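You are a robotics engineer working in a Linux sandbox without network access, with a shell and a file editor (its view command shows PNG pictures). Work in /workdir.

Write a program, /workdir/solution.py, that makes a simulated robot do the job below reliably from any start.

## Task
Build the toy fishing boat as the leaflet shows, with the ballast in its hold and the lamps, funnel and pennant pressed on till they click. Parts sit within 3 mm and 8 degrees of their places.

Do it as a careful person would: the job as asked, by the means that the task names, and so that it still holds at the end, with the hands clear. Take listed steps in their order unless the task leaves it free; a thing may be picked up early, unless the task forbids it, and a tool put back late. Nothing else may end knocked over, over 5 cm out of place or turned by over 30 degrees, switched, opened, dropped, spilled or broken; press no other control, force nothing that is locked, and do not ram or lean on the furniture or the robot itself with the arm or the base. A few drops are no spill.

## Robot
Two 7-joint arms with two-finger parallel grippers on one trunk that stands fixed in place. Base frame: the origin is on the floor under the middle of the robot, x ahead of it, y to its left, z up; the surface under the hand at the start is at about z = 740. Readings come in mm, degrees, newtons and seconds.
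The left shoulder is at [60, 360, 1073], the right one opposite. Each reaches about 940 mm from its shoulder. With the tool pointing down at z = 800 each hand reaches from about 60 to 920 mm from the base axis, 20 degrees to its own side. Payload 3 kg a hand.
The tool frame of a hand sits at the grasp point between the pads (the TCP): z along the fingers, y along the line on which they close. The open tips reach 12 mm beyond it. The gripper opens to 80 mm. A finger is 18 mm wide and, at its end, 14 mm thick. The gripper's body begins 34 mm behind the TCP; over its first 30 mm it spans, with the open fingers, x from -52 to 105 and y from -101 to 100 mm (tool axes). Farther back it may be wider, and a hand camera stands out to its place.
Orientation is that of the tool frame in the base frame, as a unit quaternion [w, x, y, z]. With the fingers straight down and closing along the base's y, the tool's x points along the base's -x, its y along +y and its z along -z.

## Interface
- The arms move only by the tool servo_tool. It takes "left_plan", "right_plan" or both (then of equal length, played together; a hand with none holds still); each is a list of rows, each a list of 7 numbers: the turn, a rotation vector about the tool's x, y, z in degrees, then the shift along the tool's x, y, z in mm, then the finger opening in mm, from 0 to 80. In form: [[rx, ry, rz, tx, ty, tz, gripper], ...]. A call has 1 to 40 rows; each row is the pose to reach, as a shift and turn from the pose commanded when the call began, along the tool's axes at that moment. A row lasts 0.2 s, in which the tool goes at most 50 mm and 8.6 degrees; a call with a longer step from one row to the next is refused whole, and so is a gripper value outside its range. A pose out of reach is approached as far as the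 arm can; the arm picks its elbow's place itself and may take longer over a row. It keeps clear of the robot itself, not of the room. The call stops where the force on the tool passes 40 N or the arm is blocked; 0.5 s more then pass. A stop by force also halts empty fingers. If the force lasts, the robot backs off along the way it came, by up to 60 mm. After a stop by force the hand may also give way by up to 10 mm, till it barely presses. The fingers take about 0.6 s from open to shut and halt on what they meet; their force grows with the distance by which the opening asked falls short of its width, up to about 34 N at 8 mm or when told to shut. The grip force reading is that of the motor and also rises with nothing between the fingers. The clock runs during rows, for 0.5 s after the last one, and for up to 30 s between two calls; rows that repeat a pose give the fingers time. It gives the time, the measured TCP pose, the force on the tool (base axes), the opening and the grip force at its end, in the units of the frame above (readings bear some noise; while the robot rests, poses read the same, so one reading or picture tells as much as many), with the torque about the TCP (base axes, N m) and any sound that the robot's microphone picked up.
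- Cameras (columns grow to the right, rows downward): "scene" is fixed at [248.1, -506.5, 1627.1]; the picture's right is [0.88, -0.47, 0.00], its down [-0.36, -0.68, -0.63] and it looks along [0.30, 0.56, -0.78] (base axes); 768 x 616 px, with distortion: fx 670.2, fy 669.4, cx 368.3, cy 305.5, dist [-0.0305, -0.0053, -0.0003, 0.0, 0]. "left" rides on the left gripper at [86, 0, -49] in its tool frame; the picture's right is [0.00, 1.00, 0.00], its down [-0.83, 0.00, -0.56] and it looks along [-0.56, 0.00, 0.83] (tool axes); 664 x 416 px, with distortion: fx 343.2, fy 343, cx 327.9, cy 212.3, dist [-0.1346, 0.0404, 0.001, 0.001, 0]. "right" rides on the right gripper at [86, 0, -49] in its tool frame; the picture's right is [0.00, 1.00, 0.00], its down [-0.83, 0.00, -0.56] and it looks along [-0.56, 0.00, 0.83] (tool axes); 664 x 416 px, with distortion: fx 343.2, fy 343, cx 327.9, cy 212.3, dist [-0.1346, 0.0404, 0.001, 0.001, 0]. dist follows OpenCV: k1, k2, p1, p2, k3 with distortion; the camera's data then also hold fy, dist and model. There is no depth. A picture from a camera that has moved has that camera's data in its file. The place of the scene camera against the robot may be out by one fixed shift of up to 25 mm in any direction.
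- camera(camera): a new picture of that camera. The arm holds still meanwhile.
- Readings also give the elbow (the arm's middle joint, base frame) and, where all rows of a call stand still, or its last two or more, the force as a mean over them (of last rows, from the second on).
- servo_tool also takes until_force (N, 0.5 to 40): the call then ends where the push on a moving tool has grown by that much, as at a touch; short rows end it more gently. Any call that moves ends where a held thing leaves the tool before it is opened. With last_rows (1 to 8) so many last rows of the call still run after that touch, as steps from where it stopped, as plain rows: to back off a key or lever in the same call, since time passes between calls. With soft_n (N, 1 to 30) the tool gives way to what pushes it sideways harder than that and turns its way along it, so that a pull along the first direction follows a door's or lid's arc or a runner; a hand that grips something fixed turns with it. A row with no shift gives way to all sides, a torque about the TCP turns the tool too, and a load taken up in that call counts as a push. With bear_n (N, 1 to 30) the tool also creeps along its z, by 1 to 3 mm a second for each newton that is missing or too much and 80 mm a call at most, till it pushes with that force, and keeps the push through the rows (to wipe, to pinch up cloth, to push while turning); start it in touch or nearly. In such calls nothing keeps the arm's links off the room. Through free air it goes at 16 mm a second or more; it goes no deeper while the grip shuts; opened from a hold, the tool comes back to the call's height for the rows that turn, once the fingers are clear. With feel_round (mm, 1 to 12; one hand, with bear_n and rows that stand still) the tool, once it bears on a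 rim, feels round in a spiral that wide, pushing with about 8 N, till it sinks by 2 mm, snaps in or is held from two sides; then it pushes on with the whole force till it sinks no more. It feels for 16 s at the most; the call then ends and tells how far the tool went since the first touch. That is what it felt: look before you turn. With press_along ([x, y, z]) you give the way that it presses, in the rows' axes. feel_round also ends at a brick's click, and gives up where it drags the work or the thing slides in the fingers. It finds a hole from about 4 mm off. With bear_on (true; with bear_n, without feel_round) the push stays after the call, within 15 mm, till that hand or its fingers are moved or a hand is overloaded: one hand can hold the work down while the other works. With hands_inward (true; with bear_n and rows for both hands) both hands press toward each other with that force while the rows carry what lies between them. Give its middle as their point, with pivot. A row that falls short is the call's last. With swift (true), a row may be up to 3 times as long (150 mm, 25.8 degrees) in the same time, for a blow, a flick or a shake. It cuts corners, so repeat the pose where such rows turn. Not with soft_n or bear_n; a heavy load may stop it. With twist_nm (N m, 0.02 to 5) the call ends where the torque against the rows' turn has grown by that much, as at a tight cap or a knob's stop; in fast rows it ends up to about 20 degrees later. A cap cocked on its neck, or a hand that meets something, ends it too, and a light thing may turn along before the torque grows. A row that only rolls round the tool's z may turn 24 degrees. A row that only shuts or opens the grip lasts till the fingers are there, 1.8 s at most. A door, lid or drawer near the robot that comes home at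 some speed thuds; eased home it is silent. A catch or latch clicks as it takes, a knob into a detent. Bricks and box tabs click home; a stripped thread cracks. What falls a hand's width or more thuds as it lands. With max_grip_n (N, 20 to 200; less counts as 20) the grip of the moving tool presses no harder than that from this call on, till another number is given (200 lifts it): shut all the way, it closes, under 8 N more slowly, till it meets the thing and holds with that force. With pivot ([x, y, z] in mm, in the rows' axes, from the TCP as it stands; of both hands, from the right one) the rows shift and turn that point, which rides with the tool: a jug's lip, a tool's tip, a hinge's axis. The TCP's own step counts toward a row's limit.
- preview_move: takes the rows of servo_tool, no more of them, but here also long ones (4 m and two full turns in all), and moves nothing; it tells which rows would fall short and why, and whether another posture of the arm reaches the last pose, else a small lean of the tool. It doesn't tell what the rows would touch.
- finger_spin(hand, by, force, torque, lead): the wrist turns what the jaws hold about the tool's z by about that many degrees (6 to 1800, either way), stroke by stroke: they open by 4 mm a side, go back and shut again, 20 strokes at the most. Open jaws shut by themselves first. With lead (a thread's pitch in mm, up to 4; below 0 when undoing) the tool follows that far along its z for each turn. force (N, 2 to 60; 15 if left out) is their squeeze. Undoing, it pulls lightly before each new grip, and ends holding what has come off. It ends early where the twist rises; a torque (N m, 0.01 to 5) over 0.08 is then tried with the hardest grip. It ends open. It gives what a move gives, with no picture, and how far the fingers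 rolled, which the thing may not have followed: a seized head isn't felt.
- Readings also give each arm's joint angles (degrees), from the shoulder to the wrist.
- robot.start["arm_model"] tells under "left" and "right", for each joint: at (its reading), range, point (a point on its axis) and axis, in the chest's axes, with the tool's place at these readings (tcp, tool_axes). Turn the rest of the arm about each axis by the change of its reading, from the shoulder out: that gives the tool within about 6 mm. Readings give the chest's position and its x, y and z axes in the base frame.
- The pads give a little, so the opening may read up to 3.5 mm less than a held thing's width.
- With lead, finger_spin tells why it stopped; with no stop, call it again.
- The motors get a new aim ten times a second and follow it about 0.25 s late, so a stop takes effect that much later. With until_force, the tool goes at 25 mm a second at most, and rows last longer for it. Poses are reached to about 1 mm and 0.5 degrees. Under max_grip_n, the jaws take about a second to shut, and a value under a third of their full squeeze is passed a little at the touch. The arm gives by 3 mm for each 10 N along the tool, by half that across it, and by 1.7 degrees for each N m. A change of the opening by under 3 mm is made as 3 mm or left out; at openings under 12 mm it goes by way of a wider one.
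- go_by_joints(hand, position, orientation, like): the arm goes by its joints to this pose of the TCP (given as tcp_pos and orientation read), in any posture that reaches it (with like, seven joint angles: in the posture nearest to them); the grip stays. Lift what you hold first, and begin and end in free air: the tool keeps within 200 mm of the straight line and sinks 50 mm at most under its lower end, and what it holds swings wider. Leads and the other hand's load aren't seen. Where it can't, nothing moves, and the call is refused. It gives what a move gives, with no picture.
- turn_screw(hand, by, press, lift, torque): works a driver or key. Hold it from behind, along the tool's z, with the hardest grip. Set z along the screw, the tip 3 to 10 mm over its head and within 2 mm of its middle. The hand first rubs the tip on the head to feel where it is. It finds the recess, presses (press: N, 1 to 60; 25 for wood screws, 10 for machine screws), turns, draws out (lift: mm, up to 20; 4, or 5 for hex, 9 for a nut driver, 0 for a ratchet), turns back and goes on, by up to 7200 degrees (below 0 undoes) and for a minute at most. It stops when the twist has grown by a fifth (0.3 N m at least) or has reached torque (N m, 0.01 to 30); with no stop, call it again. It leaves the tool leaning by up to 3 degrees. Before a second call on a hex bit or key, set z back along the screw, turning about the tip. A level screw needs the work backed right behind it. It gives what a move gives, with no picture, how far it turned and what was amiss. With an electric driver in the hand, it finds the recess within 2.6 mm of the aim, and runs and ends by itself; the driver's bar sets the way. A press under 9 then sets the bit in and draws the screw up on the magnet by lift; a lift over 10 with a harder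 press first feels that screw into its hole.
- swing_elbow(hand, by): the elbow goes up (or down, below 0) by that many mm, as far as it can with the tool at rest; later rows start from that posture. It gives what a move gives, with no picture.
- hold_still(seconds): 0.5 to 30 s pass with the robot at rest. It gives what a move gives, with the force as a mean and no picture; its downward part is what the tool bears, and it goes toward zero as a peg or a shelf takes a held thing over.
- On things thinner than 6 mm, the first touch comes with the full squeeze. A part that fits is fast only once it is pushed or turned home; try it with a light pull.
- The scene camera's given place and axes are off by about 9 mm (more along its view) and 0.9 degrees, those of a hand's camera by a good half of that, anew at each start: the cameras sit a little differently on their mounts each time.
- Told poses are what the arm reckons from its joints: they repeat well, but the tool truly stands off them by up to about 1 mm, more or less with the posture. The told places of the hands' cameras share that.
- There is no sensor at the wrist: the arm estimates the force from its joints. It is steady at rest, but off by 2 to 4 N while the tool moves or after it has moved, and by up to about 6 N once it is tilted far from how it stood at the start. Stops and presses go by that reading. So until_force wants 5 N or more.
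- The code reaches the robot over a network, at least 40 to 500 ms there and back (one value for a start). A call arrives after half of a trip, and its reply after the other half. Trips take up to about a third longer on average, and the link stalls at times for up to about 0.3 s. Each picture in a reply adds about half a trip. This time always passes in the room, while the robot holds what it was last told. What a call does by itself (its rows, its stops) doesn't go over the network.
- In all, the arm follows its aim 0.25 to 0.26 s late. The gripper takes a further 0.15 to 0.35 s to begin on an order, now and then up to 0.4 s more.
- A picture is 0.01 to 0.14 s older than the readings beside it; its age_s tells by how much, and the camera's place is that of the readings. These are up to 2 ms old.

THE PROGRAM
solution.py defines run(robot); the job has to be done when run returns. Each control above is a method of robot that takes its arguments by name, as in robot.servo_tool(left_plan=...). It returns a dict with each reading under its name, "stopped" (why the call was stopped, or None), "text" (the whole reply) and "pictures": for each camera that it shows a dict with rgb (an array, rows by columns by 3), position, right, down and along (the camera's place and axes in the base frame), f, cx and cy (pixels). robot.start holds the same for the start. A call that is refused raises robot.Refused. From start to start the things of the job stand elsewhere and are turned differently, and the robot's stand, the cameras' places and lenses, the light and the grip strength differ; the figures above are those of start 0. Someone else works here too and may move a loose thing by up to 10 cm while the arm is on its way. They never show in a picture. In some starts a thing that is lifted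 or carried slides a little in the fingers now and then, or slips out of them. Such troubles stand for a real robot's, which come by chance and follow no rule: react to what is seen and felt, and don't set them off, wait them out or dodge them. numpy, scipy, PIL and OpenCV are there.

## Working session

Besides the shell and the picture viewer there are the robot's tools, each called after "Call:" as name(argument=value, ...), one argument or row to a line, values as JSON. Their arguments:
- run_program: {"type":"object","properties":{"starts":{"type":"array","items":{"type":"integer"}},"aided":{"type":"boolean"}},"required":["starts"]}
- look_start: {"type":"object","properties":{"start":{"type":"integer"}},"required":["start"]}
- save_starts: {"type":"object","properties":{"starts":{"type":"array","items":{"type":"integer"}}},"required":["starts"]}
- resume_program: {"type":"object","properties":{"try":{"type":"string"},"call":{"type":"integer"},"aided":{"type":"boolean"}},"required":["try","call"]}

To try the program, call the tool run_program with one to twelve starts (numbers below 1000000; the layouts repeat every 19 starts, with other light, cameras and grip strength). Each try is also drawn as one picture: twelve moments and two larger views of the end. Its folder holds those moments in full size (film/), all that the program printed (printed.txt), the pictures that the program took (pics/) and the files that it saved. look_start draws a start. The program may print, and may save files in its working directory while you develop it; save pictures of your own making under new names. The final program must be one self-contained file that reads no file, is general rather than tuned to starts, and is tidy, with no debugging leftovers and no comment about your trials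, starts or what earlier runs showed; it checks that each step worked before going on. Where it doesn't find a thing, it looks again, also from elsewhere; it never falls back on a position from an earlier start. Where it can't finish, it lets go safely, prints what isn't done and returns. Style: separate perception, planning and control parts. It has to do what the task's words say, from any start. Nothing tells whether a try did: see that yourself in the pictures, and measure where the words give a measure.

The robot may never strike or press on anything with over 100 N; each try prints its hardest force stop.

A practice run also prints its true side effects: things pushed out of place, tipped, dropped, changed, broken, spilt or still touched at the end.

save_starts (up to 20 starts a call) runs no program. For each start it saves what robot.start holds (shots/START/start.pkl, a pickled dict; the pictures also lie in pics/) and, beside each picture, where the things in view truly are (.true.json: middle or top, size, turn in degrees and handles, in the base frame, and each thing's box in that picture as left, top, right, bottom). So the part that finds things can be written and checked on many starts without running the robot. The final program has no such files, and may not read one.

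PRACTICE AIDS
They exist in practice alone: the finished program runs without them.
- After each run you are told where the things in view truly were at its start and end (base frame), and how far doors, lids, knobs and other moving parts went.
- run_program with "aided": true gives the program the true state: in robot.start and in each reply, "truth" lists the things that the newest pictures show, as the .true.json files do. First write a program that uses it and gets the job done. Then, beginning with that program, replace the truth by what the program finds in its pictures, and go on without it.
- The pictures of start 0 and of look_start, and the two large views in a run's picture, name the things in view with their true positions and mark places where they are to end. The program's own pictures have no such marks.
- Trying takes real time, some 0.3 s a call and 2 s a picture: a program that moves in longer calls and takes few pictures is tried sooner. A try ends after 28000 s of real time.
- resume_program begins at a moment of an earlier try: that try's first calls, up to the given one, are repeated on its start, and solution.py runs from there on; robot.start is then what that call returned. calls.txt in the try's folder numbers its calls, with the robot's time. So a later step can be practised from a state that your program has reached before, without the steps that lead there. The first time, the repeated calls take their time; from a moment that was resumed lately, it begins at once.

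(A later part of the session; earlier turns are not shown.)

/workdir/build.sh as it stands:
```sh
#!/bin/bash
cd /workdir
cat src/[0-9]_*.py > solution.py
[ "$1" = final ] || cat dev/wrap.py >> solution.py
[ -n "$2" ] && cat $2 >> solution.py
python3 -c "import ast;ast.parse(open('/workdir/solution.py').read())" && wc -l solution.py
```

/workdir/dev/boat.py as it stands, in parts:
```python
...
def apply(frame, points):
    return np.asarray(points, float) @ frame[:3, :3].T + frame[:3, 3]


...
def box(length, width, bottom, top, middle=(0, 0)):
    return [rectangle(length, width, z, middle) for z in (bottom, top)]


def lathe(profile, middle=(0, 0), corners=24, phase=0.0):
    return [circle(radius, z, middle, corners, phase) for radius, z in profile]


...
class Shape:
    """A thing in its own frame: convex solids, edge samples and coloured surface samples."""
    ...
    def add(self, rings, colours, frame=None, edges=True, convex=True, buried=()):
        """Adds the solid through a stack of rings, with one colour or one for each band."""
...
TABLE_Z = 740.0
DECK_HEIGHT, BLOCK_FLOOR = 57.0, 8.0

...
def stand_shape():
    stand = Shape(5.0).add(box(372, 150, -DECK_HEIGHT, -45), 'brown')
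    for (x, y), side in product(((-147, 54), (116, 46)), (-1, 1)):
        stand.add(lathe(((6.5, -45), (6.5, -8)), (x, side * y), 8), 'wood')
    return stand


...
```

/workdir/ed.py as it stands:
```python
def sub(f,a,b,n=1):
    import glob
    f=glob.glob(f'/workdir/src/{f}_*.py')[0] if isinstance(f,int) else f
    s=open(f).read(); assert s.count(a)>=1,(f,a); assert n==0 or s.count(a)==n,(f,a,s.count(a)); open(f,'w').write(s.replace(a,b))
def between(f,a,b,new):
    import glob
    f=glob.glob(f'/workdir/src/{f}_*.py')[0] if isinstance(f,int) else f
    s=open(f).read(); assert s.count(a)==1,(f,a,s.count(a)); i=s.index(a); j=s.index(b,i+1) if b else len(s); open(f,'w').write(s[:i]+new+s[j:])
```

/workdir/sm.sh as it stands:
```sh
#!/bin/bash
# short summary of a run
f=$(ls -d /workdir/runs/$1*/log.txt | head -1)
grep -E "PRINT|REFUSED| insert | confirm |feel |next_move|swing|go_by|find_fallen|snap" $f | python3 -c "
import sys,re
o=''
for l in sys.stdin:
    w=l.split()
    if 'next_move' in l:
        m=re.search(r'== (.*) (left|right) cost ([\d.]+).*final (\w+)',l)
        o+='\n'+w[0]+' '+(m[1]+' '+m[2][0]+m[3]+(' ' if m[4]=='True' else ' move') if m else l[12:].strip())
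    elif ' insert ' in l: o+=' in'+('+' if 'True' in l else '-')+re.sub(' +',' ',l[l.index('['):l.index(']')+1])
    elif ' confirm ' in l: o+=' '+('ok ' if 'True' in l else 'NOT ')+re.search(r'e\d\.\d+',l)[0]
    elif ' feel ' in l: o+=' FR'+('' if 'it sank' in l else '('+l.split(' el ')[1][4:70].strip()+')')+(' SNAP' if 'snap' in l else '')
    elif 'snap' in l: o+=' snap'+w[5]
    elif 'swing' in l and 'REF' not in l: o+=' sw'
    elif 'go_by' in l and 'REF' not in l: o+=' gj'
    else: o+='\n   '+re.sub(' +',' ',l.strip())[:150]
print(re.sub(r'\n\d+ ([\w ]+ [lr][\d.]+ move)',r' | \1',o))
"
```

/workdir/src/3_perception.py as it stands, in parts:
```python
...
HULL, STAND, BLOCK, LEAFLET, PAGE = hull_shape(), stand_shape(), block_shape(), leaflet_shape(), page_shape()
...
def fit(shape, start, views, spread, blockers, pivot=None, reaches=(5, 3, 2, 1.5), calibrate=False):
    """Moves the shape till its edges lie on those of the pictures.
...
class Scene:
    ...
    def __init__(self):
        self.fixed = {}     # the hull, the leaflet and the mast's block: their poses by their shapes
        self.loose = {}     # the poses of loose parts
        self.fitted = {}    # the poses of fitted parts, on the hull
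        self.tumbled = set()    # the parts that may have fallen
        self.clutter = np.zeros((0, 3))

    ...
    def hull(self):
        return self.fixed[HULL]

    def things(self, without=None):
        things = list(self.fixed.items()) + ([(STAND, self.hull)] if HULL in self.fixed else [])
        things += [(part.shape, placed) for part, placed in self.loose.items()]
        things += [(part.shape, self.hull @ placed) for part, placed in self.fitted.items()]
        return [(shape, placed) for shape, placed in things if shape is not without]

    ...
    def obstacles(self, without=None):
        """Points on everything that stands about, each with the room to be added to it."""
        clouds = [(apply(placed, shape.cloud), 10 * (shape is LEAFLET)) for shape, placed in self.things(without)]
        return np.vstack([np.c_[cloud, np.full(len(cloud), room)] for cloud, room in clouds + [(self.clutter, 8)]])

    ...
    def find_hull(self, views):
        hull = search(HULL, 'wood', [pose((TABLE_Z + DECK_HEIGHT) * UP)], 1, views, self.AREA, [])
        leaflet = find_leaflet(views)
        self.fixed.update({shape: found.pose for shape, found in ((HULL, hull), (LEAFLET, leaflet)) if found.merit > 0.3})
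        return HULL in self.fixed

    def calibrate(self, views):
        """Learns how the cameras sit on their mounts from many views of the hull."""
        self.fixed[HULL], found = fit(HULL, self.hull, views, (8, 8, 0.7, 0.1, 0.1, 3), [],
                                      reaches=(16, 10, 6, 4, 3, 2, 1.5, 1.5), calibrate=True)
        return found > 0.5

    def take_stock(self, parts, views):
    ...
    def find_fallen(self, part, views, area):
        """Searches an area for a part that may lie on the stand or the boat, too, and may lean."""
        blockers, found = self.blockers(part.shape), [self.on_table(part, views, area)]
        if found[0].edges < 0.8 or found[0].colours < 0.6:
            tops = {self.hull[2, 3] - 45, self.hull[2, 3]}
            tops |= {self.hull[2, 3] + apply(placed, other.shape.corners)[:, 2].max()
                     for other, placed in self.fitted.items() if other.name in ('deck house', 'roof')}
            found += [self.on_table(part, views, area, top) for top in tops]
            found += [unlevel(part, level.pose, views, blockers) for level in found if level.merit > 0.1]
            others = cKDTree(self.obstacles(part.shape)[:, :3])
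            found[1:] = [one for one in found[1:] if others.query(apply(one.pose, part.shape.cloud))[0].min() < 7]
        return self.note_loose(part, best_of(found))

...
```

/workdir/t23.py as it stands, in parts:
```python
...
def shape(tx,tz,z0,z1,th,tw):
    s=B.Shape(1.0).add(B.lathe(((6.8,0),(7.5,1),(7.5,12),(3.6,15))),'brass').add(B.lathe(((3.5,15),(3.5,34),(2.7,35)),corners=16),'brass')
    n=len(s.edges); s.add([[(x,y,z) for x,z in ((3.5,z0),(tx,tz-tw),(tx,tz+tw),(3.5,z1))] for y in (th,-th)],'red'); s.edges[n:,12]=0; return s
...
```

```bash
cd /workdir && python3 - <<'E'
from ed import *
sub(2,"DECK_HEIGHT, BLOCK_FLOOR = 57.0, 8.0","DECK_HEIGHT, STAND_TOP, BLOCK_FLOOR = 57.0, 10.0, 8.0     # over the table")
sub(2,"""    stand = Shape(5.0).add(box(372, 150, -DECK_HEIGHT, -45), 'brown')
    for (x, y), side in product(((-147, 54), (116, 46)), (-1, 1)):
        stand.add(lathe(((6.5, -45), (6.5, -8)), (x, side * y), 8), 'wood')""",
"""    \"\"\"The stand, in the frame of the hull that rests in it.\"\"\"
    stand = Shape(5.0).add(box(380, 150, -DECK_HEIGHT, STAND_TOP - DECK_HEIGHT), 'brown')
    for (x, y), side in product(((-147, 54), (116, 46)), (-1, 1)):
        stand.add(lathe(((6.5, STAND_TOP - DECK_HEIGHT), (6.5, -8)), (x, side * y), 8), 'wood')""")
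sub(3,"self.fixed = {}     # the hull, the leaflet and the mast's block: their poses by their shapes","self.fixed = {}     # the hull, its stand, the leaflet and the mast's block: their poses by their shapes")
sub(3,"""        things = list(self.fixed.items()) + ([(STAND, self.hull)] if HULL in self.fixed else [])
        things += [(part.shape, placed) for part, placed in self.loose.items()]
""","""        things = list(self.fixed.items()) + [(part.shape, placed) for part, placed in self.loose.items()]
""")
sub(3,"""        clouds = [(apply(placed, shape.cloud), 10 * (shape is LEAFLET)) for shape, placed in self.things(without)]
""","""        rooms = {LEAFLET: 10, STAND: 2}
        clouds = [(apply(placed, shape.cloud), rooms.get(shape, 0)) for shape, placed in self.things(without)]
""")
sub(3,"""        self.fixed.update({shape: found.pose for shape, found in ((HULL, hull), (LEAFLET, leaflet)) if found.merit > 0.3})
""","""        sightings = {HULL: hull, STAND: hull, LEAFLET: leaflet}
        self.fixed.update({shape: found.pose for shape, found in sightings.items() if found.merit > 0.3})
""")
sub(3,"""        self.fixed[HULL], found = fit(HULL, self.hull, views, (8, 8, 0.7, 0.1, 0.1, 3), [],
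                                      reaches=(16, 10, 6, 4, 3, 2, 1.5, 1.5), calibrate=True)
        return found > 0.5
""","""        hull, _ = fit(HULL, self.hull, views, (8, 8, 0.7, 0.1, 0.1, 3), [],
                      reaches=(16, 10, 6, 4, 3, 2, 1.5, 1.5), calibrate=True)
        self.fixed.update({HULL: hull, STAND: hull})
""")
sub(3,"tops = {self.hull[2, 3] - 45, self.hull[2, 3]}","tops = {TABLE_Z + STAND_TOP, self.hull[2, 3]}")
E
./build.sh && sed -n 1,300p src/3_perception.py
```

```text
2031 solution.py
# ======================================================================================
# Perception
# ======================================================================================

HULL, STAND, BLOCK, LEAFLET, PAGE = hull_shape(), stand_shape(), block_shape(), leaflet_shape(), page_shape()
COLOUR_RANGES = np.array(list(PALETTE.values()), np.float32)
NEIGHBOURS = np.array([(x, y, 0) for x, y in product((0, -1, 1), repeat=2)], float)
SURE = 0.5      # the least merit of a sighting that is believed
CAMERA_MOUNT = pose((85.9, 0, -48.8), rot('y', -34.22) @ rot('z', 90))


def finger_shape(opening):
    """Both fingers in the tool's frame; their edges are those of the pads that the hand's camera sees best."""
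    fingers = Shape(1.5)
    for side in (-1, 1):
        def section(inner, outer, z):
            return rectangle(18, outer - inner, z, (0, side * (opening + inner + outer) / 2))
        for rings in ([section(1.4, 16, -9), section(1.4, 14, 10)], [section(14, 42, -40), section(1.4, 16, -9)]):
            fingers.solids += Shape(50.0).add(rings, 'black', edges=False).solids
        inner, outer = side * opening / 2, side * (opening / 2 + 9.3)
        fingers.outline(np.array([(9, inner, 9.6), (9, outer, 9.6), (9, outer, -5.6), (9, inner, -5.6)]), (1, 0, 0))
    fingers.edges = fingers.edges[abs(fingers.edges[:, 1]) > opening / 2 + 1.5]
    return fingers


@dataclass(eq=False)
class Camera:
    """What is learnt about a hand camera: how far it sits off its told place, and its colour cast."""
    error: np.ndarray = field(default_factory=lambda: np.zeros(6))
    cast: np.ndarray = None


class View:
    """A hand camera's picture, with the means to look up points of the room in it."""

    def __init__(self, picture, camera, opening):
        u, _, vt = np.linalg.svd(np.array([picture['right'], picture['down'], picture['along']]).T)
        self.camera, self.told = camera, pose(picture['position'], u @ vt)
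        self.tool = self.told @ inv(CAMERA_MOUNT)
        self.rgb = np.asarray(picture['rgb'], np.uint8)
        self.size = np.array(self.rgb.shape[1::-1])
        self.focus = np.array([picture['f'], picture.get('fy', picture['f'])])
        self.centre = np.array([picture['cx'], picture['cy']])
        self.lens = picture.get('dist', (0, 0, 0, 0, 0))
        self.hand = finger_shape(opening)
        self.fingers = moved_solids(self.tool, self.hand.solids)
        self.light = cv2.GaussianBlur(255 * (self.rgb.astype(np.float32) / 255) ** 2.2, (0, 0), 0.6)
        self.tones = self._against_table()

    def _against_table(self):
        """Each pixel's hue, saturation and brightness, measured against the table around it."""
        red, green, blue = np.log(cv2.GaussianBlur(self.rgb.astype(np.float32), (0, 0), 0.8) + 16).transpose(2, 0, 1)
        tones = np.dstack([red - green, blue - green, (red + green + blue) / 3])
        coarse = cv2.resize(tones, None, fx=0.125, fy=0.125, interpolation=cv2.INTER_AREA)
        clear_rows = int(0.72 * len(coarse))
        if self.camera.cast is None:
            casts = coarse[:clear_rows, :, :2].reshape(-1, 2)
            self.camera.cast = casts[cKDTree(casts).query_ball_point(casts, 0.015, return_length=True).argmax()]
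        grey = norm(coarse[..., :2] - self.camera.cast, axis=2) < 0.03
        grey[clear_rows:] = False
        usual = np.r_[self.camera.cast, np.median(coarse[grey, 2] if grey.any() else coarse[..., 2])]
        grey = (grey & (abs(coarse[..., 2] - usual[2]) < 0.3)).astype(np.float32)[..., None]
        local = cv2.GaussianBlur((coarse - usual) * grey, (0, 0), 7) / (cv2.GaussianBlur(grey, (0, 0), 7)[..., None] + 0.05)
        tones -= cv2.resize((local + usual).astype(np.float32), tuple(self.size))
        return np.dstack([np.degrees(np.arctan2(tones[..., 1], tones[..., 0])), np.hypot(tones[..., 0], tones[..., 1]),
                          tones[..., 2]]).astype(np.float16)

    def match(self, pixels, colours):
        """How well the pixels fit the colours (indices into the palette), from 0 to 1."""
        column, row = np.moveaxis(np.clip(np.rint(pixels), 0, self.size - 1).astype(int), -1, 0)
        hue, saturation, brightness = np.moveaxis(self.tones[row, column].astype(np.float32), -1, 0)
        (hue_low, hue_high), (low, high), (dark, bright) = np.moveaxis(COLOUR_RANGES[colours], (-2, -1), (0, 1))
        hue_margin = np.where(hue_high - hue_low < 360, (hue_high - hue_low) / 2 - abs(wrap(hue - (hue_low + hue_high) / 2)), 99)
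        margins = (hue_margin / 10, (saturation - low) / (0.6 * abs(low)), (high - saturation) / (0.6 * high),
                   (brightness - dark) / 0.2, (bright - brightness) / 0.2)
        return np.clip(0.5 + np.min(margins, 0), 0, 1)

    @property
    def frame(self):
        return self.told @ twist(self.camera.error)

    @property
    def eye(self):
        return self.frame[:3, 3]

    def project(self, local):
        """The pixels of points in the camera's frame, and which of them are in the picture."""
        depth = np.maximum(local[..., 2], 1)
        x, y = local[..., 0] / depth, local[..., 1] / depth
        r2 = np.minimum(x * x + y * y, 4)
        k1, k2, p1, p2, k3 = self.lens
        scale = 1 + r2 * (k1 + r2 * (k2 + r2 * k3))
        bent = np.stack([x * scale + 2 * p1 * x * y + p2 * (r2 + 2 * x * x),
                         y * scale + p1 * (r2 + 2 * y * y) + 2 * p2 * x * y], -1)
        pixels = bent * self.focus + self.centre
        return pixels, (depth > 20) & (r2 < 2.3) & (pixels > 4).all(-1) & (pixels < self.size - 5).all(-1)

    def pixels(self, points, blockers=None):
        """The pixels of points in the room, and which of them show."""
        pixels, shown = self.project(apply(inv(self.frame), points))
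        if blockers is not None:
            shown[shown] = ~hidden(self.fingers + blockers, self.eye, points[shown], -1.0)
        return pixels, shown

    def nearest_edges(self, pixels, normals, reach, wooden):
        """How far along each normal the likeliest edge lies, in pixels, and how distinct it is."""
        steps = np.arange(-reach - 1, reach + 1.01, 0.5)
        lines = pixels[:, None] + normals[:, None] * steps[:, None]
        beside = (normals[:, ::-1] * [1, -1])[:, None]
        profile = sum(cv2.remap(self.light, (lines + k * beside).astype(np.float32), None, cv2.INTER_CUBIC,
                                borderMode=cv2.BORDER_REPLICATE) for k in (-1, 0, 1)) / 3
        red, blue = profile[wooden, :, :1], profile[wooden, :, 2:]
        profile[wooden] = np.maximum(red - blue, 0.15 * red)
        slope = norm(profile[:, 2:] - profile[:, :-2], axis=2)
        contrast = slope / (2.2 * ((abs(profile[:, 1:-1]).max(2) + 3) / 255) ** 0.545)
        distinct = np.where(contrast > 5, contrast / (contrast + 15), 0)[:, 1:-1]
        peaks = (slope[:, 1:-1] >= slope[:, :-2]) & (slope[:, 1:-1] > slope[:, 2:])
        merit = peaks * distinct * np.exp(-(steps[2:-2] / reach) ** 2)
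        rows, best = np.arange(len(pixels)), merit.argmax(1)
        a, b, c = (slope[rows, best + k] for k in range(3))
        fraction = np.clip(0.5 * (a - c) / np.minimum(a - 2 * b + c, -1e-6), -0.5, 0.5)
        return steps[best + 2] + fraction / 2, (peaks * distinct)[rows, best]


def edge_evidence(view, frame, shape, placed, blockers, reach):
    """For the shape's edges that show: points, pixels per mm of shift, pixels to go, weights."""
    edges, _ = shape.visible_edges(apply(inv(placed), frame[:3, 3]))
    points = apply(placed, edges[:, :3])
    local = apply(inv(frame), points)
    pixels, shown = view.project(local)
    shown[shown] = ~hidden(blockers, frame[:3, 3], points[shown], -1.0)
    if not shown.any():
        return np.zeros((0, 3)), np.zeros((0, 3)), np.zeros(0), np.zeros(0)
    edges, points, local, pixels = edges[shown], points[shown], local[shown], pixels[shown]
    slopes = np.stack([(view.project(local + 0.01 * axis)[0] - pixels) / 0.01 for axis in frame[:3, :3]], -1)
    along = np.einsum('nij,nj->ni', slopes, edges[:, 3:6] @ placed[:3, :3].T)
    normals = unit(along)[:, ::-1] * [1, -1]
    offsets, weights = view.nearest_edges(pixels, normals, reach, edges[:, 13] > 0)
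    seen_length = np.minimum(norm(along, axis=1) / 2, 1)
    return points, np.einsum('ni,nij->nj', normals, slopes), offsets, weights * seen_length


def leverage(points, slopes, frame):
    """How a shift and turn in the frame's axes moves the points across their edges."""
    return np.c_[slopes @ frame[:3, :3], np.radians(np.cross(points - frame[:3, 3], slopes) @ frame[:3, :3])]


def fit(shape, start, views, spread, blockers, pivot=None, reaches=(5, 3, 2, 1.5), calibrate=False):
    """Moves the shape till its edges lie on those of the pictures.

    spread tells how far it may shift and turn in the pivot's axes. With calibrate, the cameras' errors are
    fitted too, by the shape and by the fingers. Gives the pose and the share of its edges that were found.
    """
    if not views:
        return start, 0.0
    pivot = pose(start[:3, 3]) if pivot is None else pivot
    cameras = list(dict.fromkeys(view.camera for view in views)) if calibrate else []
    spreads = np.array([spread] + [(5, 5, 5, 0.6, 0.6, 0.6)] * len(cameras)
                       + [(0.3, 0.3, 0.3, 0.04, 0.04, 0.04) if len(views) > 2 else (0.05,) * 3 + (0.01,) * 3] * len(views))
    state = np.array([np.zeros(6)] + [camera.error for camera in cameras] + [np.zeros(6)] * len(views))
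    stiffness, first_view, found = 1 / spreads.ravel() ** 2, 1 + len(cameras), 0.0
    for reach in reaches:
        placed = pivot @ twist(state[0]) @ inv(pivot) @ start
        rows, gaps, weights, allowed = [], [], [], []
        for i, view in enumerate(views):
            frame = view.frame @ twist(state[first_view + i])
            points, slopes, gap, weight = edge_evidence(view, frame, shape, placed, view.fingers + blockers, reach)
            row = np.zeros((len(points),) + state.shape)
            row[:, 0] = leverage(points, slopes, pose(state[0, :3] @ pivot[:3, :3].T) @ pivot)
            row[:, first_view + i] = -leverage(points, slopes, frame)
            if calibrate:
                row[:, 1 + cameras.index(view.camera)] = row[:, first_view + i]
            rows.append(row.reshape(len(points), state.size)), gaps.append(gap), weights.append(weight)
            allowed.append(np.maximum(0.8, 0.4 * norm(slopes, axis=1)))
            if calibrate and reach < 10:
                points, slopes, gap, weight = edge_evidence(view, view.frame, view.hand, view.tool, [], 2 * reach)
                row = np.zeros((len(points),) + state.shape)
                row[:, 1 + cameras.index(view.camera)] = -leverage(points, slopes, view.frame)
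                rows.append(row.reshape(len(points), state.size) / 2), gaps.append(gap / 2), weights.append(weight)
                allowed.append(np.ones(len(points)))
        rows, gaps, weights, allowed = map(np.concatenate, (rows, gaps, weights, allowed))
        if len(gaps) < 8:
            return placed, 0.0
        step = np.zeros(state.size)
        for softness in (0.6, 0.4, 0.3, 0.25, 0.25):
            trust = weights / (1 + ((gaps - rows @ step) / (softness * reach)) ** 2) ** 2
            step = np.linalg.solve(rows.T @ (rows * trust[:, None]) + np.diag(stiffness),
                                   rows.T @ (trust * gaps) - stiffness * state.ravel())
        state += step.reshape(state.shape)
        for camera, error in zip(cameras, state[1:]):
            camera.error = error.copy()
        found = np.mean((abs(gaps - rows @ step) < allowed) & (weights > 0))
    return pivot @ twist(state[0]) @ inv(pivot) @ start, found


def spread_out(start, middle, shifts, yaws):
    """The pose turned by every yaw about an upright through its own point, and moved by every shift."""
    middle = apply(start, middle)
    poses = np.array([[pose(middle, rot('z', yaw)) @ pose(-middle) @ start] * len(shifts) for yaw in yaws])
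    poses[..., :3, 3] += shifts
    return poses


def colour_gain(shape, poses, views, most=160):
    """For each pose, how much of the shape's image has the right colours, less what has not."""
    skin = shape.skin[::1 + len(shape.skin) // most]
    colours = skin[:, 6].astype(int)
    axes = np.swapaxes(poses[..., :3, :3], -1, -2)
    points, normals = skin[:, :3] @ axes + poses[..., None, :3, 3], skin[:, 3:6] @ axes
    gain = 0
    for view in views:
        pixels, shown = view.pixels(points)
        facing = np.maximum((unit(view.eye - points) * normals).sum(-1), 0)
        gain = gain + shown * facing * (view.match(pixels, colours) - 0.35)
    return gain @ np.bincount(colours)[colours] ** -0.5


def climb(shape, start, middle, views, reach, swing):
    """The pose near the start where the colours fit best, sought in ever smaller shifts and yaws."""
    for scale in (1, 1, 0.5, 0.5, 0.25, 0.12):
        near = spread_out(start, middle, NEIGHBOURS * reach * scale, np.unique([0, -swing * scale, swing * scale]))
        start = near.reshape(-1, 4, 4)[colour_gain(shape, near, views).argmax()]
    return start


def likeness(shape, placed, views, blockers, colour=None):
    """How well the shape's image has its colours and its surroundings lack this colour, from 0 to 1; and its area."""
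    inside, outside, area = [np.zeros((0, 2))], [np.zeros(0)], 0.0
    for view in views:
        eye = apply(inv(placed), view.eye)
        skin, facing = shape.visible_skin(eye)
        pixels, shown = view.pixels(apply(placed, skin[:, :3]), blockers)
        lit = 0.4 + 0.6 * np.maximum(skin[:, 3:6] @ placed[2, :3], 0)
        inside.append(np.c_[view.match(pixels, skin[:, 6].astype(int)), facing * lit][shown])
        area += facing.sum() / len(views)
        if colour and shape is not HULL:
            edges, bounding = shape.visible_edges(eye)
            rim = edges[bounding]
            side = unit(np.cross(rim[:, 3:6], eye - rim[:, :3]))
            beside = rim[:, :3] + 3.5 * side * np.sign((side * (rim[:, 6:9] + rim[:, 9:12])).sum(1))[:, None]
            beside = beside[~hidden(shape.solids, eye, 2 * beside - eye)]
            pixels, shown = view.pixels(apply(placed, beside), blockers)
            outside.append(view.match(pixels[shown], COLOURS.index(colour)))
    inside, outside = np.concatenate(inside), np.concatenate(outside)
    return inside[:, 0] @ inside[:, 1] / (inside[:, 1].sum() + 2) * (1 - outside.sum() / (len(outside) + 2)), area


def views_of(point, views, blockers, most=3):
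    """The nearest views that show a point."""
    seeing = [view for view in views if view.pixels(np.array([point]), blockers)[1][0]]
    return sorted(seeing, key=lambda view: norm(view.eye - point))[:most]


def colour_map(colour, views, area, floor, height, cell, blockers):
    """A level grid of points over the area, and how well each has the colour where no known thing is seen."""
    x, y = np.meshgrid(np.arange(*area[0], cell), np.arange(*area[1], cell), indexing='ij')
    points = np.stack([x, y, np.full(x.shape, height)], -1)
    looked = [view.pixels(points) for view in views]
    matches = np.array([view.match(pixels, COLOURS.index(colour)) * shown for view, (pixels, shown) in zip(views, looked)])
    likely, result = matches.max(0) > 0.3, np.zeros(x.shape, np.float32)
    rays = [(points[likely] - view.eye) * (view.eye[2] - floor - 2) / (view.eye[2] - height) for view in views]
    shown = np.array([view.pixels(view.eye + ray, blockers)[1] for view, ray in zip(views, rays)])
    result[likely] = (matches[:, likely] * shown).sum(0) / (shown.sum(0) + 0.3)
    return points, result


def likely_spots(points, patch, size, most=6):
    """The places where a colour map has a patch of this size, each with how much it stands out."""
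    cells = size / norm(points[1, 0] - points[0, 0])
    inner, outer = (cv2.GaussianBlur(patch, (0, 0), k * cells, borderType=cv2.BORDER_REPLICATE) for k in (0.3, 0.9))
    merit, spots = inner - outer, []
    while len(spots) < most and merit.max() > 0.03:
        spots.append((points.reshape(-1, 3)[merit.argmax()], merit.max()))
        merit[norm(points - spots[-1][0], axis=2) < size] = 0
    return spots


@dataclass
class Sighting:
    pose: np.ndarray
    edges: float = 0.0      # the share of its edges that were found
    colours: float = 0.0    # how well its colours fit
    area: float = 0.0       # how much of the pictures it accounts for

    @property
    def merit(self):
        return np.sqrt(self.edges * self.colours)

    @property
    def weight(self):
        return self.merit * self.area ** 0.4


def best_of(sightings):
    return max(sightings, key=lambda sighting: sighting.weight, default=Sighting(np.eye(4)))


def settle(shape, guess, views, blockers, colour=None, reach=5.0, lean=0.25):
    """Fits a thing that keeps its height and lean but for so much, from up to reach pixels off, and judges the result."""
    placed, found = fit(shape, guess, views, (reach, reach, lean, lean, lean, 15), blockers,
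```

Call:
run_program(
  starts=[7,8,9,10,11,12],
  aided=true,
)

```text
start 7: the program ran to its end; ended at 1165 s after 470 calls; force stops 0; side effects: none; picture: runs/030_start7/film.png
truly, at the start (base frame, mm): ballast weight middle [795.0, -307.0, 750.0], turned -95.0 degrees; hatch cover middle [529.0, -228.0, 751.0], turned -174.0 degrees; deck house middle [432.0, 144.0, 752.0], turned 13.0 degrees; wheelhouse middle [665.0, 377.0, 753.0], turned -125.0 degrees; wheelhouse roof middle [782.0, 435.0, 744.0], turned 23.0 degrees; net drum middle [396.0, 276.0, 755.0], turned -87.0 degrees; toy lifebuoy middle [549.0, 51.0, 745.0], turned 73.0 degrees; mast middle [725.0, -174.0, 809.0], turned -119.0 degrees; lookout tub middle [469.0, -65.0, 747.0], turned -153.0 degrees; roof lamp middle [563.0, -27.0, 747.0], turned -140.0 degrees; port lamp middle [802.0, -50.0, 747.0], turned 10.0 degrees; starboard lamp middle [876.0, 314.0, 747.0], turned -142.0 degrees; ship funnel middle [789.0, 162.0, 752.0], turned -66.0 degrees; pennant middle [628.0, -160.0, 745.0], turned -97.0 degrees; toy hull middle [660.0, 100.0, 809.0], turned -90.0 degrees; mast block middle [725.0, -174.0, 754.0], turned -119.0 degrees
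truly, at the end (base frame, mm): hatch cover middle [661.0, 34.0, 802.0], turned 90.0 degrees; deck house middle [661.0, 118.0, 809.0], turned -90.0 degrees; wheelhouse middle [661.0, 95.0, 834.0], turned -89.0 degrees; wheelhouse roof middle [661.0, 95.0, 851.0], turned 0.0 degrees; net drum middle [661.0, 201.0, 814.0], turned 90.0 degrees; toy lifebuoy middle [660.0, 251.0, 802.0], turned 6.0 degrees; mast middle [661.0, -23.0, 830.0], turned 168.0 degrees; lookout tub middle [661.0, -23.0, 871.0], turned -160.0 degrees; roof lamp middle [661.0, 95.0, 867.0], turned -95.0 degrees; port lamp middle [703.0, 95.0, 807.0], turned 45.0 degrees; starboard lamp middle [619.0, 95.0, 807.0], turned -97.0 degrees; ship funnel middle [661.0, 143.0, 840.0], turned -74.0 degrees; pennant middle [661.0, -36.0, 898.0], turned -89.0 degrees
hatch cover: it has slipped out of the fingers
mast: it has slipped out of the fingers
The boat is built.
calls 470 pictures 113 clock 1164.7 real 839

start 8: the program ran to its end; ended at 1363 s after 508 calls; force stops 0; side effects: none; picture: runs/030_start8/film.png
truly, at the start (base frame, mm): ballast weight middle [474.0, -193.0, 750.0], turned -128.0 degrees; hatch cover middle [458.0, -47.0, 751.0], turned 139.0 degrees; deck house middle [548.0, 377.0, 752.0], turned 127.0 degrees; wheelhouse middle [498.0, 238.0, 753.0], turned -149.0 degrees; wheelhouse roof middle [829.0, 299.0, 744.0], turned 163.0 degrees; net drum middle [649.0, 215.0, 755.0], turned -107.0 degrees; toy lifebuoy middle [784.0, -7.0, 745.0], turned -164.0 degrees; mast middle [663.0, -251.0, 809.0], turned -104.0 degrees; lookout tub middle [733.0, -297.0, 747.0], turned -42.0 degrees; roof lamp middle [744.0, 65.0, 747.0], turned 94.0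 degrees; port lamp middle [617.0, -333.0, 747.0], turned 138.0 degrees; starboard lamp middle [739.0, -347.0, 747.0], turned 150.0 degrees; ship funnel middle [467.0, 83.0, 752.0], turned -65.0 degrees; pennant middle [404.0, -302.0, 745.0], turned -83.0 degrees; mast block middle [663.0, -251.0, 754.0], turned -104.0 degrees; toy hull middle [610.0, 0.0, 809.0], turned -90.0 degrees
truly, at the end (base frame, mm): hatch cover middle [610.0, -66.0, 802.0], turned -90.0 degrees; deck house middle [610.0, 18.0, 809.0], turned -90.0 degrees; wheelhouse middle [610.0, -5.0, 834.0], turned -179.0 degrees; wheelhouse roof middle [611.0, -5.0, 851.0], turned 90.0 degrees; net drum middle [611.0, 101.0, 814.0], turned -90.0 degrees; toy lifebuoy middle [610.0, 151.0, 802.0], turned 89.0 degrees; mast middle [610.0, -123.0, 830.0], turned -147.0 degrees; lookout tub middle [610.0, -123.0, 871.0], turned -134.0 degrees; roof lamp middle [610.0, -5.0, 867.0], turned 126.0 degrees; port lamp middle [652.0, -5.0, 807.0], turned 96.0 degrees; starboard lamp middle [568.0, -5.0, 807.0], turned 90.0 degrees; ship funnel middle [610.0, 43.0, 840.0], turned -109.0 degrees; pennant middle [610.0, -137.0, 898.0], turned -91.0 degrees
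roof: it has slipped out of the fingers
roof lamp: there is no way to take it
pennant: the left arm fell short
pennant: it has slipped out of the fingers
The boat is built.
calls 508 pictures 120 clock 1362.9 real 996

start 9: the program ran to its end; ended at 1229 s after 497 calls; force stops 0; side effects: none; picture: runs/030_start9/film.png
truly, at the start (base frame, mm): ballast weight middle [677.0, -244.0, 750.0], turned -89.0 degrees; hatch cover middle [509.0, -375.0, 751.0], turned 171.0 degrees; deck house middle [622.0, 274.0, 752.0], turned -124.0 degrees; wheelhouse middle [916.0, 219.0, 753.0], turned 3.0 degrees; wheelhouse roof middle [725.0, 247.0, 744.0], turned -151.0 degrees; net drum middle [514.0, 214.0, 755.0], turned 177.0 degrees; toy lifebuoy middle [540.0, 106.0, 745.0], turned 93.0 degrees; mast middle [761.0, -254.0, 809.0], turned -89.0 degrees; lookout tub middle [733.0, -356.0, 747.0], turned 158.0 degrees; roof lamp middle [526.0, -238.0, 747.0], turned -177.0 degrees; port lamp middle [794.0, 99.0, 747.0], turned 11.0 degrees; starboard lamp middle [643.0, -378.0, 747.0], turned -133.0 degrees; ship funnel middle [442.0, -68.0, 752.0], turned 61.0 degrees; pennant middle [663.0, -315.0, 745.0], turned 103.0 degrees; mast block middle [761.0, -254.0, 754.0], turned -89.0 degrees; toy hull middle [660.0, 0.0, 809.0], turned -90.0 degrees
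truly, at the end (base frame, mm): hatch cover middle [661.0, -67.0, 802.0], turned 90.0 degrees; deck house middle [661.0, 17.0, 809.0], turned -90.0 degrees; wheelhouse middle [660.0, -6.0, 834.0], turned -90.0 degrees; wheelhouse roof middle [661.0, -6.0, 851.0], turned -90.0 degrees; net drum middle [661.0, 101.0, 814.0], turned -90.0 degrees; toy lifebuoy middle [661.0, 150.0, 802.0], turned -176.0 degrees; mast middle [661.0, -124.0, 830.0], turned -177.0 degrees; lookout tub middle [661.0, -124.0, 871.0], turned 94.0 degrees; roof lamp middle [661.0, -6.0, 867.0], turned -161.0 degrees; port lamp middle [703.0, -6.0, 807.0], turned 131.0 degrees; starboard lamp middle [619.0, -6.0, 807.0], turned 28.0 degrees; ship funnel middle [661.0, 42.0, 840.0], turned -90.0 degrees; pennant middle [661.0, -137.0, 898.0], turned -92.0 degrees
mast: it has slipped out of the fingers
mast: there is no way to take it
The boat is built.
calls 497 pictures 120 clock 1228.7 real 872

start 10: the program ran to its end; ended at 1308 s after 509 calls; force stops 0; side effects: none; picture: runs/030_start10/film.png
truly, at the start (base frame, mm): ballast weight middle [710.0, -348.0, 750.0], turned -6.0 degrees; hatch cover middle [604.0, -379.0, 751.0], turned 140.0 degrees; deck house middle [563.0, 382.0, 752.0], turned -21.0 degrees; wheelhouse middle [762.0, 231.0, 753.0], turned -3.0 degrees; wheelhouse roof middle [359.0, 98.0, 744.0], turned 112.0 degrees; net drum middle [558.0, 266.0, 755.0], turned -106.0 degrees; toy lifebuoy middle [786.0, 17.0, 745.0], turned -3.0 degrees; mast middle [727.0, -246.0, 809.0], turned -98.0 degrees; lookout tub middle [492.0, -210.0, 747.0], turned 163.0 degrees; roof lamp middle [710.0, -36.0, 747.0], turned -178.0 degrees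; port lamp middle [672.0, 236.0, 747.0], turned -175.0 degrees; starboard lamp middle [736.0, -75.0, 747.0], turned -100.0 degrees; ship funnel middle [776.0, 293.0, 752.0], turned 103.0 degrees; pennant middle [332.0, -273.0, 745.0], turned -84.0 degrees; toy hull middle [610.0, 0.0, 809.0], turned -90.0 degrees; mast block middle [727.0, -246.0, 754.0], turned -98.0 degrees
truly, at the end (base frame, mm): hatch cover middle [611.0, -65.0, 802.0], turned -89.0 degrees; deck house middle [611.0, 19.0, 809.0], turned -90.0 degrees; wheelhouse middle [610.0, -4.0, 834.0], turned -90.0 degrees; wheelhouse roof middle [611.0, -4.0, 851.0], turned 91.0 degrees; net drum middle [611.0, 102.0, 814.0], turned -90.0 degrees; toy lifebuoy middle [610.0, 152.0, 802.0], turned -85.0 degrees; mast middle [611.0, -123.0, 830.0], turned -141.0 degrees; lookout tub middle [611.0, -123.0, 871.0], turned 78.0 degrees; roof lamp middle [611.0, -4.0, 867.0], turned -101.0 degrees; port lamp middle [653.0, -4.0, 807.0], turned 2.0 degrees; starboard lamp middle [569.0, -4.0, 807.0], turned 0.0 degrees; ship funnel middle [610.0, 44.0, 840.0], turned -20.0 degrees; pennant middle [611.0, -136.0, 898.0], turned -90.0 degrees
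ballast: it is not where it was
pennant: the left arm fell short
pennant: the left arm fell short
The boat is built.
calls 509 pictures 123 clock 1307.5 real 908

start 11: the program ran to its end; ended at 1157 s after 470 calls; force stops 0; side effects: none; picture: runs/030_start11/film.png
truly, at the start (base frame, mm): ballast weight middle [570.0, -306.0, 750.0], turned -93.0 degrees; hatch cover middle [489.0, -90.0, 751.0], turned -174.0 degrees; deck house middle [471.0, 322.0, 752.0], turned 0.0 degrees; wheelhouse middle [537.0, 106.0, 753.0], turned 177.0 degrees; wheelhouse roof middle [787.0, 171.0, 744.0], turned 117.0 degrees; net drum middle [463.0, 156.0, 755.0], turned -114.0 degrees; toy lifebuoy middle [759.0, 82.0, 745.0], turned -172.0 degrees; mast middle [779.0, -250.0, 809.0], turned -95.0 degrees; lookout tub middle [506.0, 0.0, 747.0], turned -179.0 degrees; roof lamp middle [678.0, -292.0, 747.0], turned -168.0 degrees; port lamp middle [638.0, -302.0, 747.0], turned -16.0 degrees; starboard lamp middle [546.0, -170.0, 747.0], turned 82.0 degrees; ship funnel middle [785.0, -135.0, 752.0], turned -75.0 degrees; pennant middle [745.0, -450.0, 745.0], turned 151.0 degrees; toy hull middle [660.0, 0.0, 809.0], turned -90.0 degrees; mast block middle [779.0, -250.0, 754.0], turned -95.0 degrees
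truly, at the end (base frame, mm): hatch cover middle [661.0, -66.0, 802.0], turned -90.0 degrees; deck house middle [660.0, 18.0, 809.0], turned -90.0 degrees; wheelhouse middle [661.0, -5.0, 834.0], turned -89.0 degrees; wheelhouse roof middle [661.0, -5.0, 851.0], turned 1.0 degrees; net drum middle [659.0, 101.0, 814.0], turned 90.0 degrees; toy lifebuoy middle [660.0, 151.0, 802.0], turned 94.0 degrees; mast middle [661.0, -124.0, 830.0], turned 171.0 degrees; lookout tub middle [661.0, -124.0, 871.0], turned 89.0 degrees; roof lamp middle [660.0, -5.0, 867.0], turned 50.0 degrees; port lamp middle [702.0, -5.0, 807.0], turned -9.0 degrees; starboard lamp middle [618.0, -6.0, 807.0], turned 107.0 degrees; ship funnel middle [660.0, 43.0, 840.0], turned -99.0 degrees; pennant middle [661.0, -137.0, 898.0], turned -89.0 degrees
The boat is built.
calls 470 pictures 110 clock 1156.9 real 848

start 12: the program ran to its end; ended at 1097 s after 454 calls; force stops 0; side effects: none; picture: runs/030_start12/film.png
truly, at the start (base frame, mm): ballast weight middle [512.0, -254.0, 750.0], turned 123.0 degrees; hatch cover middle [644.0, -220.0, 751.0], turned -117.0 degrees; deck house middle [685.0, 339.0, 752.0], turned -89.0 degrees; wheelhouse middle [488.0, 303.0, 753.0], turned -26.0 degrees; wheelhouse roof middle [767.0, 367.0, 744.0], turned -72.0 degrees; net drum middle [813.0, 236.0, 755.0], turned -19.0 degrees; toy lifebuoy middle [548.0, -50.0, 745.0], turned -155.0 degrees; mast middle [785.0, -245.0, 809.0], turned -110.0 degrees; lookout tub middle [686.0, -342.0, 747.0], turned -44.0 degrees; roof lamp middle [521.0, -167.0, 747.0], turned 60.0 degrees; port lamp middle [772.0, 85.0, 747.0], turned 103.0 degrees; starboard lamp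 middle [540.0, 208.0, 747.0], turned 57.0 degrees; ship funnel middle [497.0, 110.0, 752.0], turned -80.0 degrees; pennant middle [768.0, -19.0, 745.0], turned -79.0 degrees; mast block middle [785.0, -245.0, 754.0], turned -110.0 degrees; toy hull middle [660.0, 50.0, 809.0], turned -90.0 degrees
truly, at the end (base frame, mm): hatch cover middle [659.0, -15.0, 802.0], turned 90.0 degrees; deck house middle [659.0, 69.0, 809.0], turned -90.0 degrees; wheelhouse middle [659.0, 46.0, 834.0], turned -90.0 degrees; wheelhouse roof middle [659.0, 46.0, 851.0], turned -90.0 degrees; net drum middle [660.0, 153.0, 814.0], turned -90.0 degrees; toy lifebuoy middle [660.0, 202.0, 802.0], turned 94.0 degrees; mast middle [659.0, -72.0, 830.0], turned 154.0 degrees; lookout tub middle [659.0, -71.0, 871.0], turned -126.0 degrees; roof lamp middle [659.0, 47.0, 867.0], turned -91.0 degrees; port lamp middle [701.0, 47.0, 807.0], turned -102.0 degrees; starboard lamp middle [617.0, 47.0, 807.0], turned -175.0 degrees; ship funnel middle [659.0, 95.0, 840.0], turned -106.0 degrees; pennant middle [658.0, -85.0, 898.0], turned -92.0 degrees
The boat is built.
calls 454 pictures 106 clock 1096.6 real 776
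```

```bash
cd /workdir; for s in 7 8 9 10 11 12; do echo "== $s"; ./sm.sh 030_start$s | grep -E "FR|in-|NOT|PRINT|fallen|snap[23]|NONE" | cut -c1-260; done
```

```text
== 7
33 ballast r3.6  gj FR in+[-0.05 -0.1 0.32] ok e0.64 | starboard lamp l9.7 move | starboard lamp l6.2 move
133 port lamp r0.4  FR in+[-0.77 0.98 1.84] snap25
   164 426.8 PRINT hatch cover: it has slipped out of the fingers NOT e0.27
   170 440.5 find_fallen hatch cover True [ 530.13 -227.87 739.94] up [-0. 0. 1.] ERR [1.14 0.13 0.44] tilt 0/0 yaw -174.0/6 (17.9s)
279 funnel l1.3  in+[-0.27 0.02 1.14] snap25
357 roof lamp r0.0  gj FR in+[-0.7 -0.38 1.54] snap25
   393 977.5 PRINT mast: it has slipped out of the fingers sw gj ok e0.88
   470 1164.7 PRINT The boat is built.
   470 1164.7 PRINT calls 470 pictures 113 clock 1164.7 real 839
== 8
260 funnel r0.5  in+[0.34 0. 1.54] snap25
   303 778.1 PRINT roof: it has slipped out of the fingers NOT e0.00
   309 791.8 find_fallen roof True [829.04 298.66 739.94] up [-0. 0. 1.] ERR [-0.95 -0.34 0.44] tilt 0/0 yaw 163.0/73 (0.2s)
327 next_move == roof lamp NONE (2.2s)
   327 834.0 PRINT roof lamp: there is no way to take it
   333 848.4 find_fallen roof lamp True [743.8 56.2 747. ] up [ 1. -0. -0.] ERR [-1.01 1.07 0. ] tilt 91/90 yaw 94.0/87 (15.6s) | roof lamp l8.8 move sw | roof lamp l5.2 move sw
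   423 1092.7 PRINT pennant: the left arm fell short sw
   432 1116.7 find_fallen pennant True [ 419.97 -286. 749.28] up [-0.14 0.98 -0.16] ERR [ 0.93 0.69 -0.3 ] tilt 99/99 yaw -83.0/-81 (31.0s) | pennant r16.4 move | pennant r11.9 move
   454 1203.6 PRINT pennant: it has slipped out of the fingers
   461 1221.4 find_fallen pennant True [ 445.9 -326.52 749.32] up [-0.14 0.98 -0.16] ERR [-0.02 1.24 -0.27] tilt 99/99 yaw -30.0/-28 (29.7s) | pennant r12.3 move sw sw
   508 1362.9 PRINT The boat is built.
   508 1362.9 PRINT calls 508 pictures 120 clock 1362.9 real 996
== 9
49 ballast r5.7  sw FR in+[-1.51 0.3 0.02] ok e0.62 | starboard lamp r8.1 move
84 starboard lamp l2.5  gj sw sw FR in+[2.98 0.04 1.69] snap18 | port lamp l15.8 move | port lamp r11.8 move gj sw
136 port lamp r0.2  sw FR in+[-0.65 0.33 1.62] snap25
251 funnel l0.1  FR in+[-0.65 -0.31 1.66] snap25 | wheelhouse l12.9 move sw gj
344 roof lamp l0.1  in+[0.24 0.08 1.29] snap25
   374 960.1 PRINT mast: it has slipped out of the fingers NOT e0.13
   380 973.2 find_fallen mast True [ 760.16 -254.63 747.94] up [ 0. -0. 1.] ERR [-0.86 0.38 -0.06] tilt 0/0 yaw -94.0/3 (1.0s)
382 next_move == mast NONE (3.3s)
   382 978.9 PRINT mast: there is no way to take it NOT e0.17
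   388 993.2 find_fallen mast True [ 760.08 -254.82 747.9 ] up [-0. 0. 1.] ERR [-0.91 0.17 -0.1 ] tilt 0/0 yaw -94.0/4 (1.0s)
409 lookout tub r0.0  in-[ 0.17 0.47 25.05] in+[ 0.23 -0. -1.28] ok e0.83 | pennant r13.2 move | pennant r10.3 move
457 pennant r0.8  in-[-0.47 0.5 11.09] in-[ 0.01 0.1 11.29] in-[-0.41 -1.49 11.24] in-[ 0.13 0.64 10.39] in-[-0.18 0.02 11.04] in-[ 0.08 0.18 10.05] in-[-0.17 -1.31 10.85] in+[0.87 1.44 1.42] snap18 sw
   497 1228.7 PRINT The boat is built.
   497 1228.7 PRINT calls 497 pictures 120 clock 1228.7 real 872
== 10
   55 161.9 PRINT ballast: it is not where it was NOT e0.15
   62 178.2 find_fallen ballast True [ 470.09 -258.49 739.87] up [0. 0. 1.] ERR [ 1.09 0.51 -0.13] tilt 0/0 yaw 84.0/84 (0.3s)
156 port lamp l0.4  FR in+[-0.68 2.2 1.95] snap18
   232 561.4 find_fallen lifebuoy True [787.62 17.95 739.97] up [ 0. -0. 1.] ERR [ 1.62 0.95 -0.03] tilt 0/0 yaw -3.0/-3 (8.9s)
332 roof r0.4  FR in+[-0.09 -0.77 -0.73] ok e0.90 | roof lamp r9.4 move sw | roof lamp r6.2 move
   432 1044.6 PRINT pennant: the left arm fell short gj
   442 1069.8 find_fallen pennant True [ 348.63 -257.59 749.3 ] up [-0.14 0.98 -0.16] ERR [ 1.26 0.42 -0.28] tilt 99/99 yaw -84.0/-82 (30.8s) | pennant l16.0 move sw
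   452 1136.0 PRINT pennant: the left arm fell short sw
   462 1161.2 find_fallen pennant True [ 348.76 -257.44 749.31] up [-0.14 0.98 -0.16] ERR [ 1.39 0.57 -0.28] tilt 99/99 yaw -84.0/-82 (33.9s) | pennant r16.7 move sw | pennant r12.0 move
   509 1307.5 PRINT The boat is built.
   509 1307.5 PRINT calls 509 pictures 123 clock 1307.5 real 908
== 11
108 port lamp r1.3  gj FR in+[-1.16 1.46 1.87] snap18
247 funnel l0.4  sw gj sw in+[ 0.2 -0.12 1.93] snap25
289 roof l1.6  sw FR in+[ 0.4 -0.38 -1.78] ok e0.91 | roof lamp r7.2 move sw | roof lamp r4.9 move sw
442 pennant r0.2  in-[-0.27 0.09 11.01] in-[ 0.34 0.4 10.9 ] in-[-0.35 -0.35 11.54] in+[-0.21 0.61 2.23] snap18 sw
   470 1156.9 PRINT The boat is built.
   470 1156.9 PRINT calls 470 pictures 110 clock 1156.9 real 848
== 12
250 funnel r0.0  gj in+[-0.31 0.68 1.56] snap25
319 roof lamp l0.8  sw sw FR(the left tool went since the first touch: [-1.5, 3.2, -0.2]) in+[-0.76 3.77 2.15] snap18
358 lookout tub r0.0  in-[-0.4 0.37 24.8 ] in-[-0.38 0.36 24.47] in-[-0.91 0.86 25.26] in+[ 0.94 0.05 -1.64] ok e0.92 | pennant r13.7 move | pennant r9.6 move sw
415 pennant r0.2  sw in-[ 0.08 -0.3 11.51] in-[-0.19 -0.36 11.37] in-[ 1.05 -0.64 11.31] in+[-0.35 0.97 2.14] snap18 sw
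   454 1096.6 PRINT The boat is built.
   454 1096.6 PRINT calls 454 pictures 106 clock 1096.6 real 776
```

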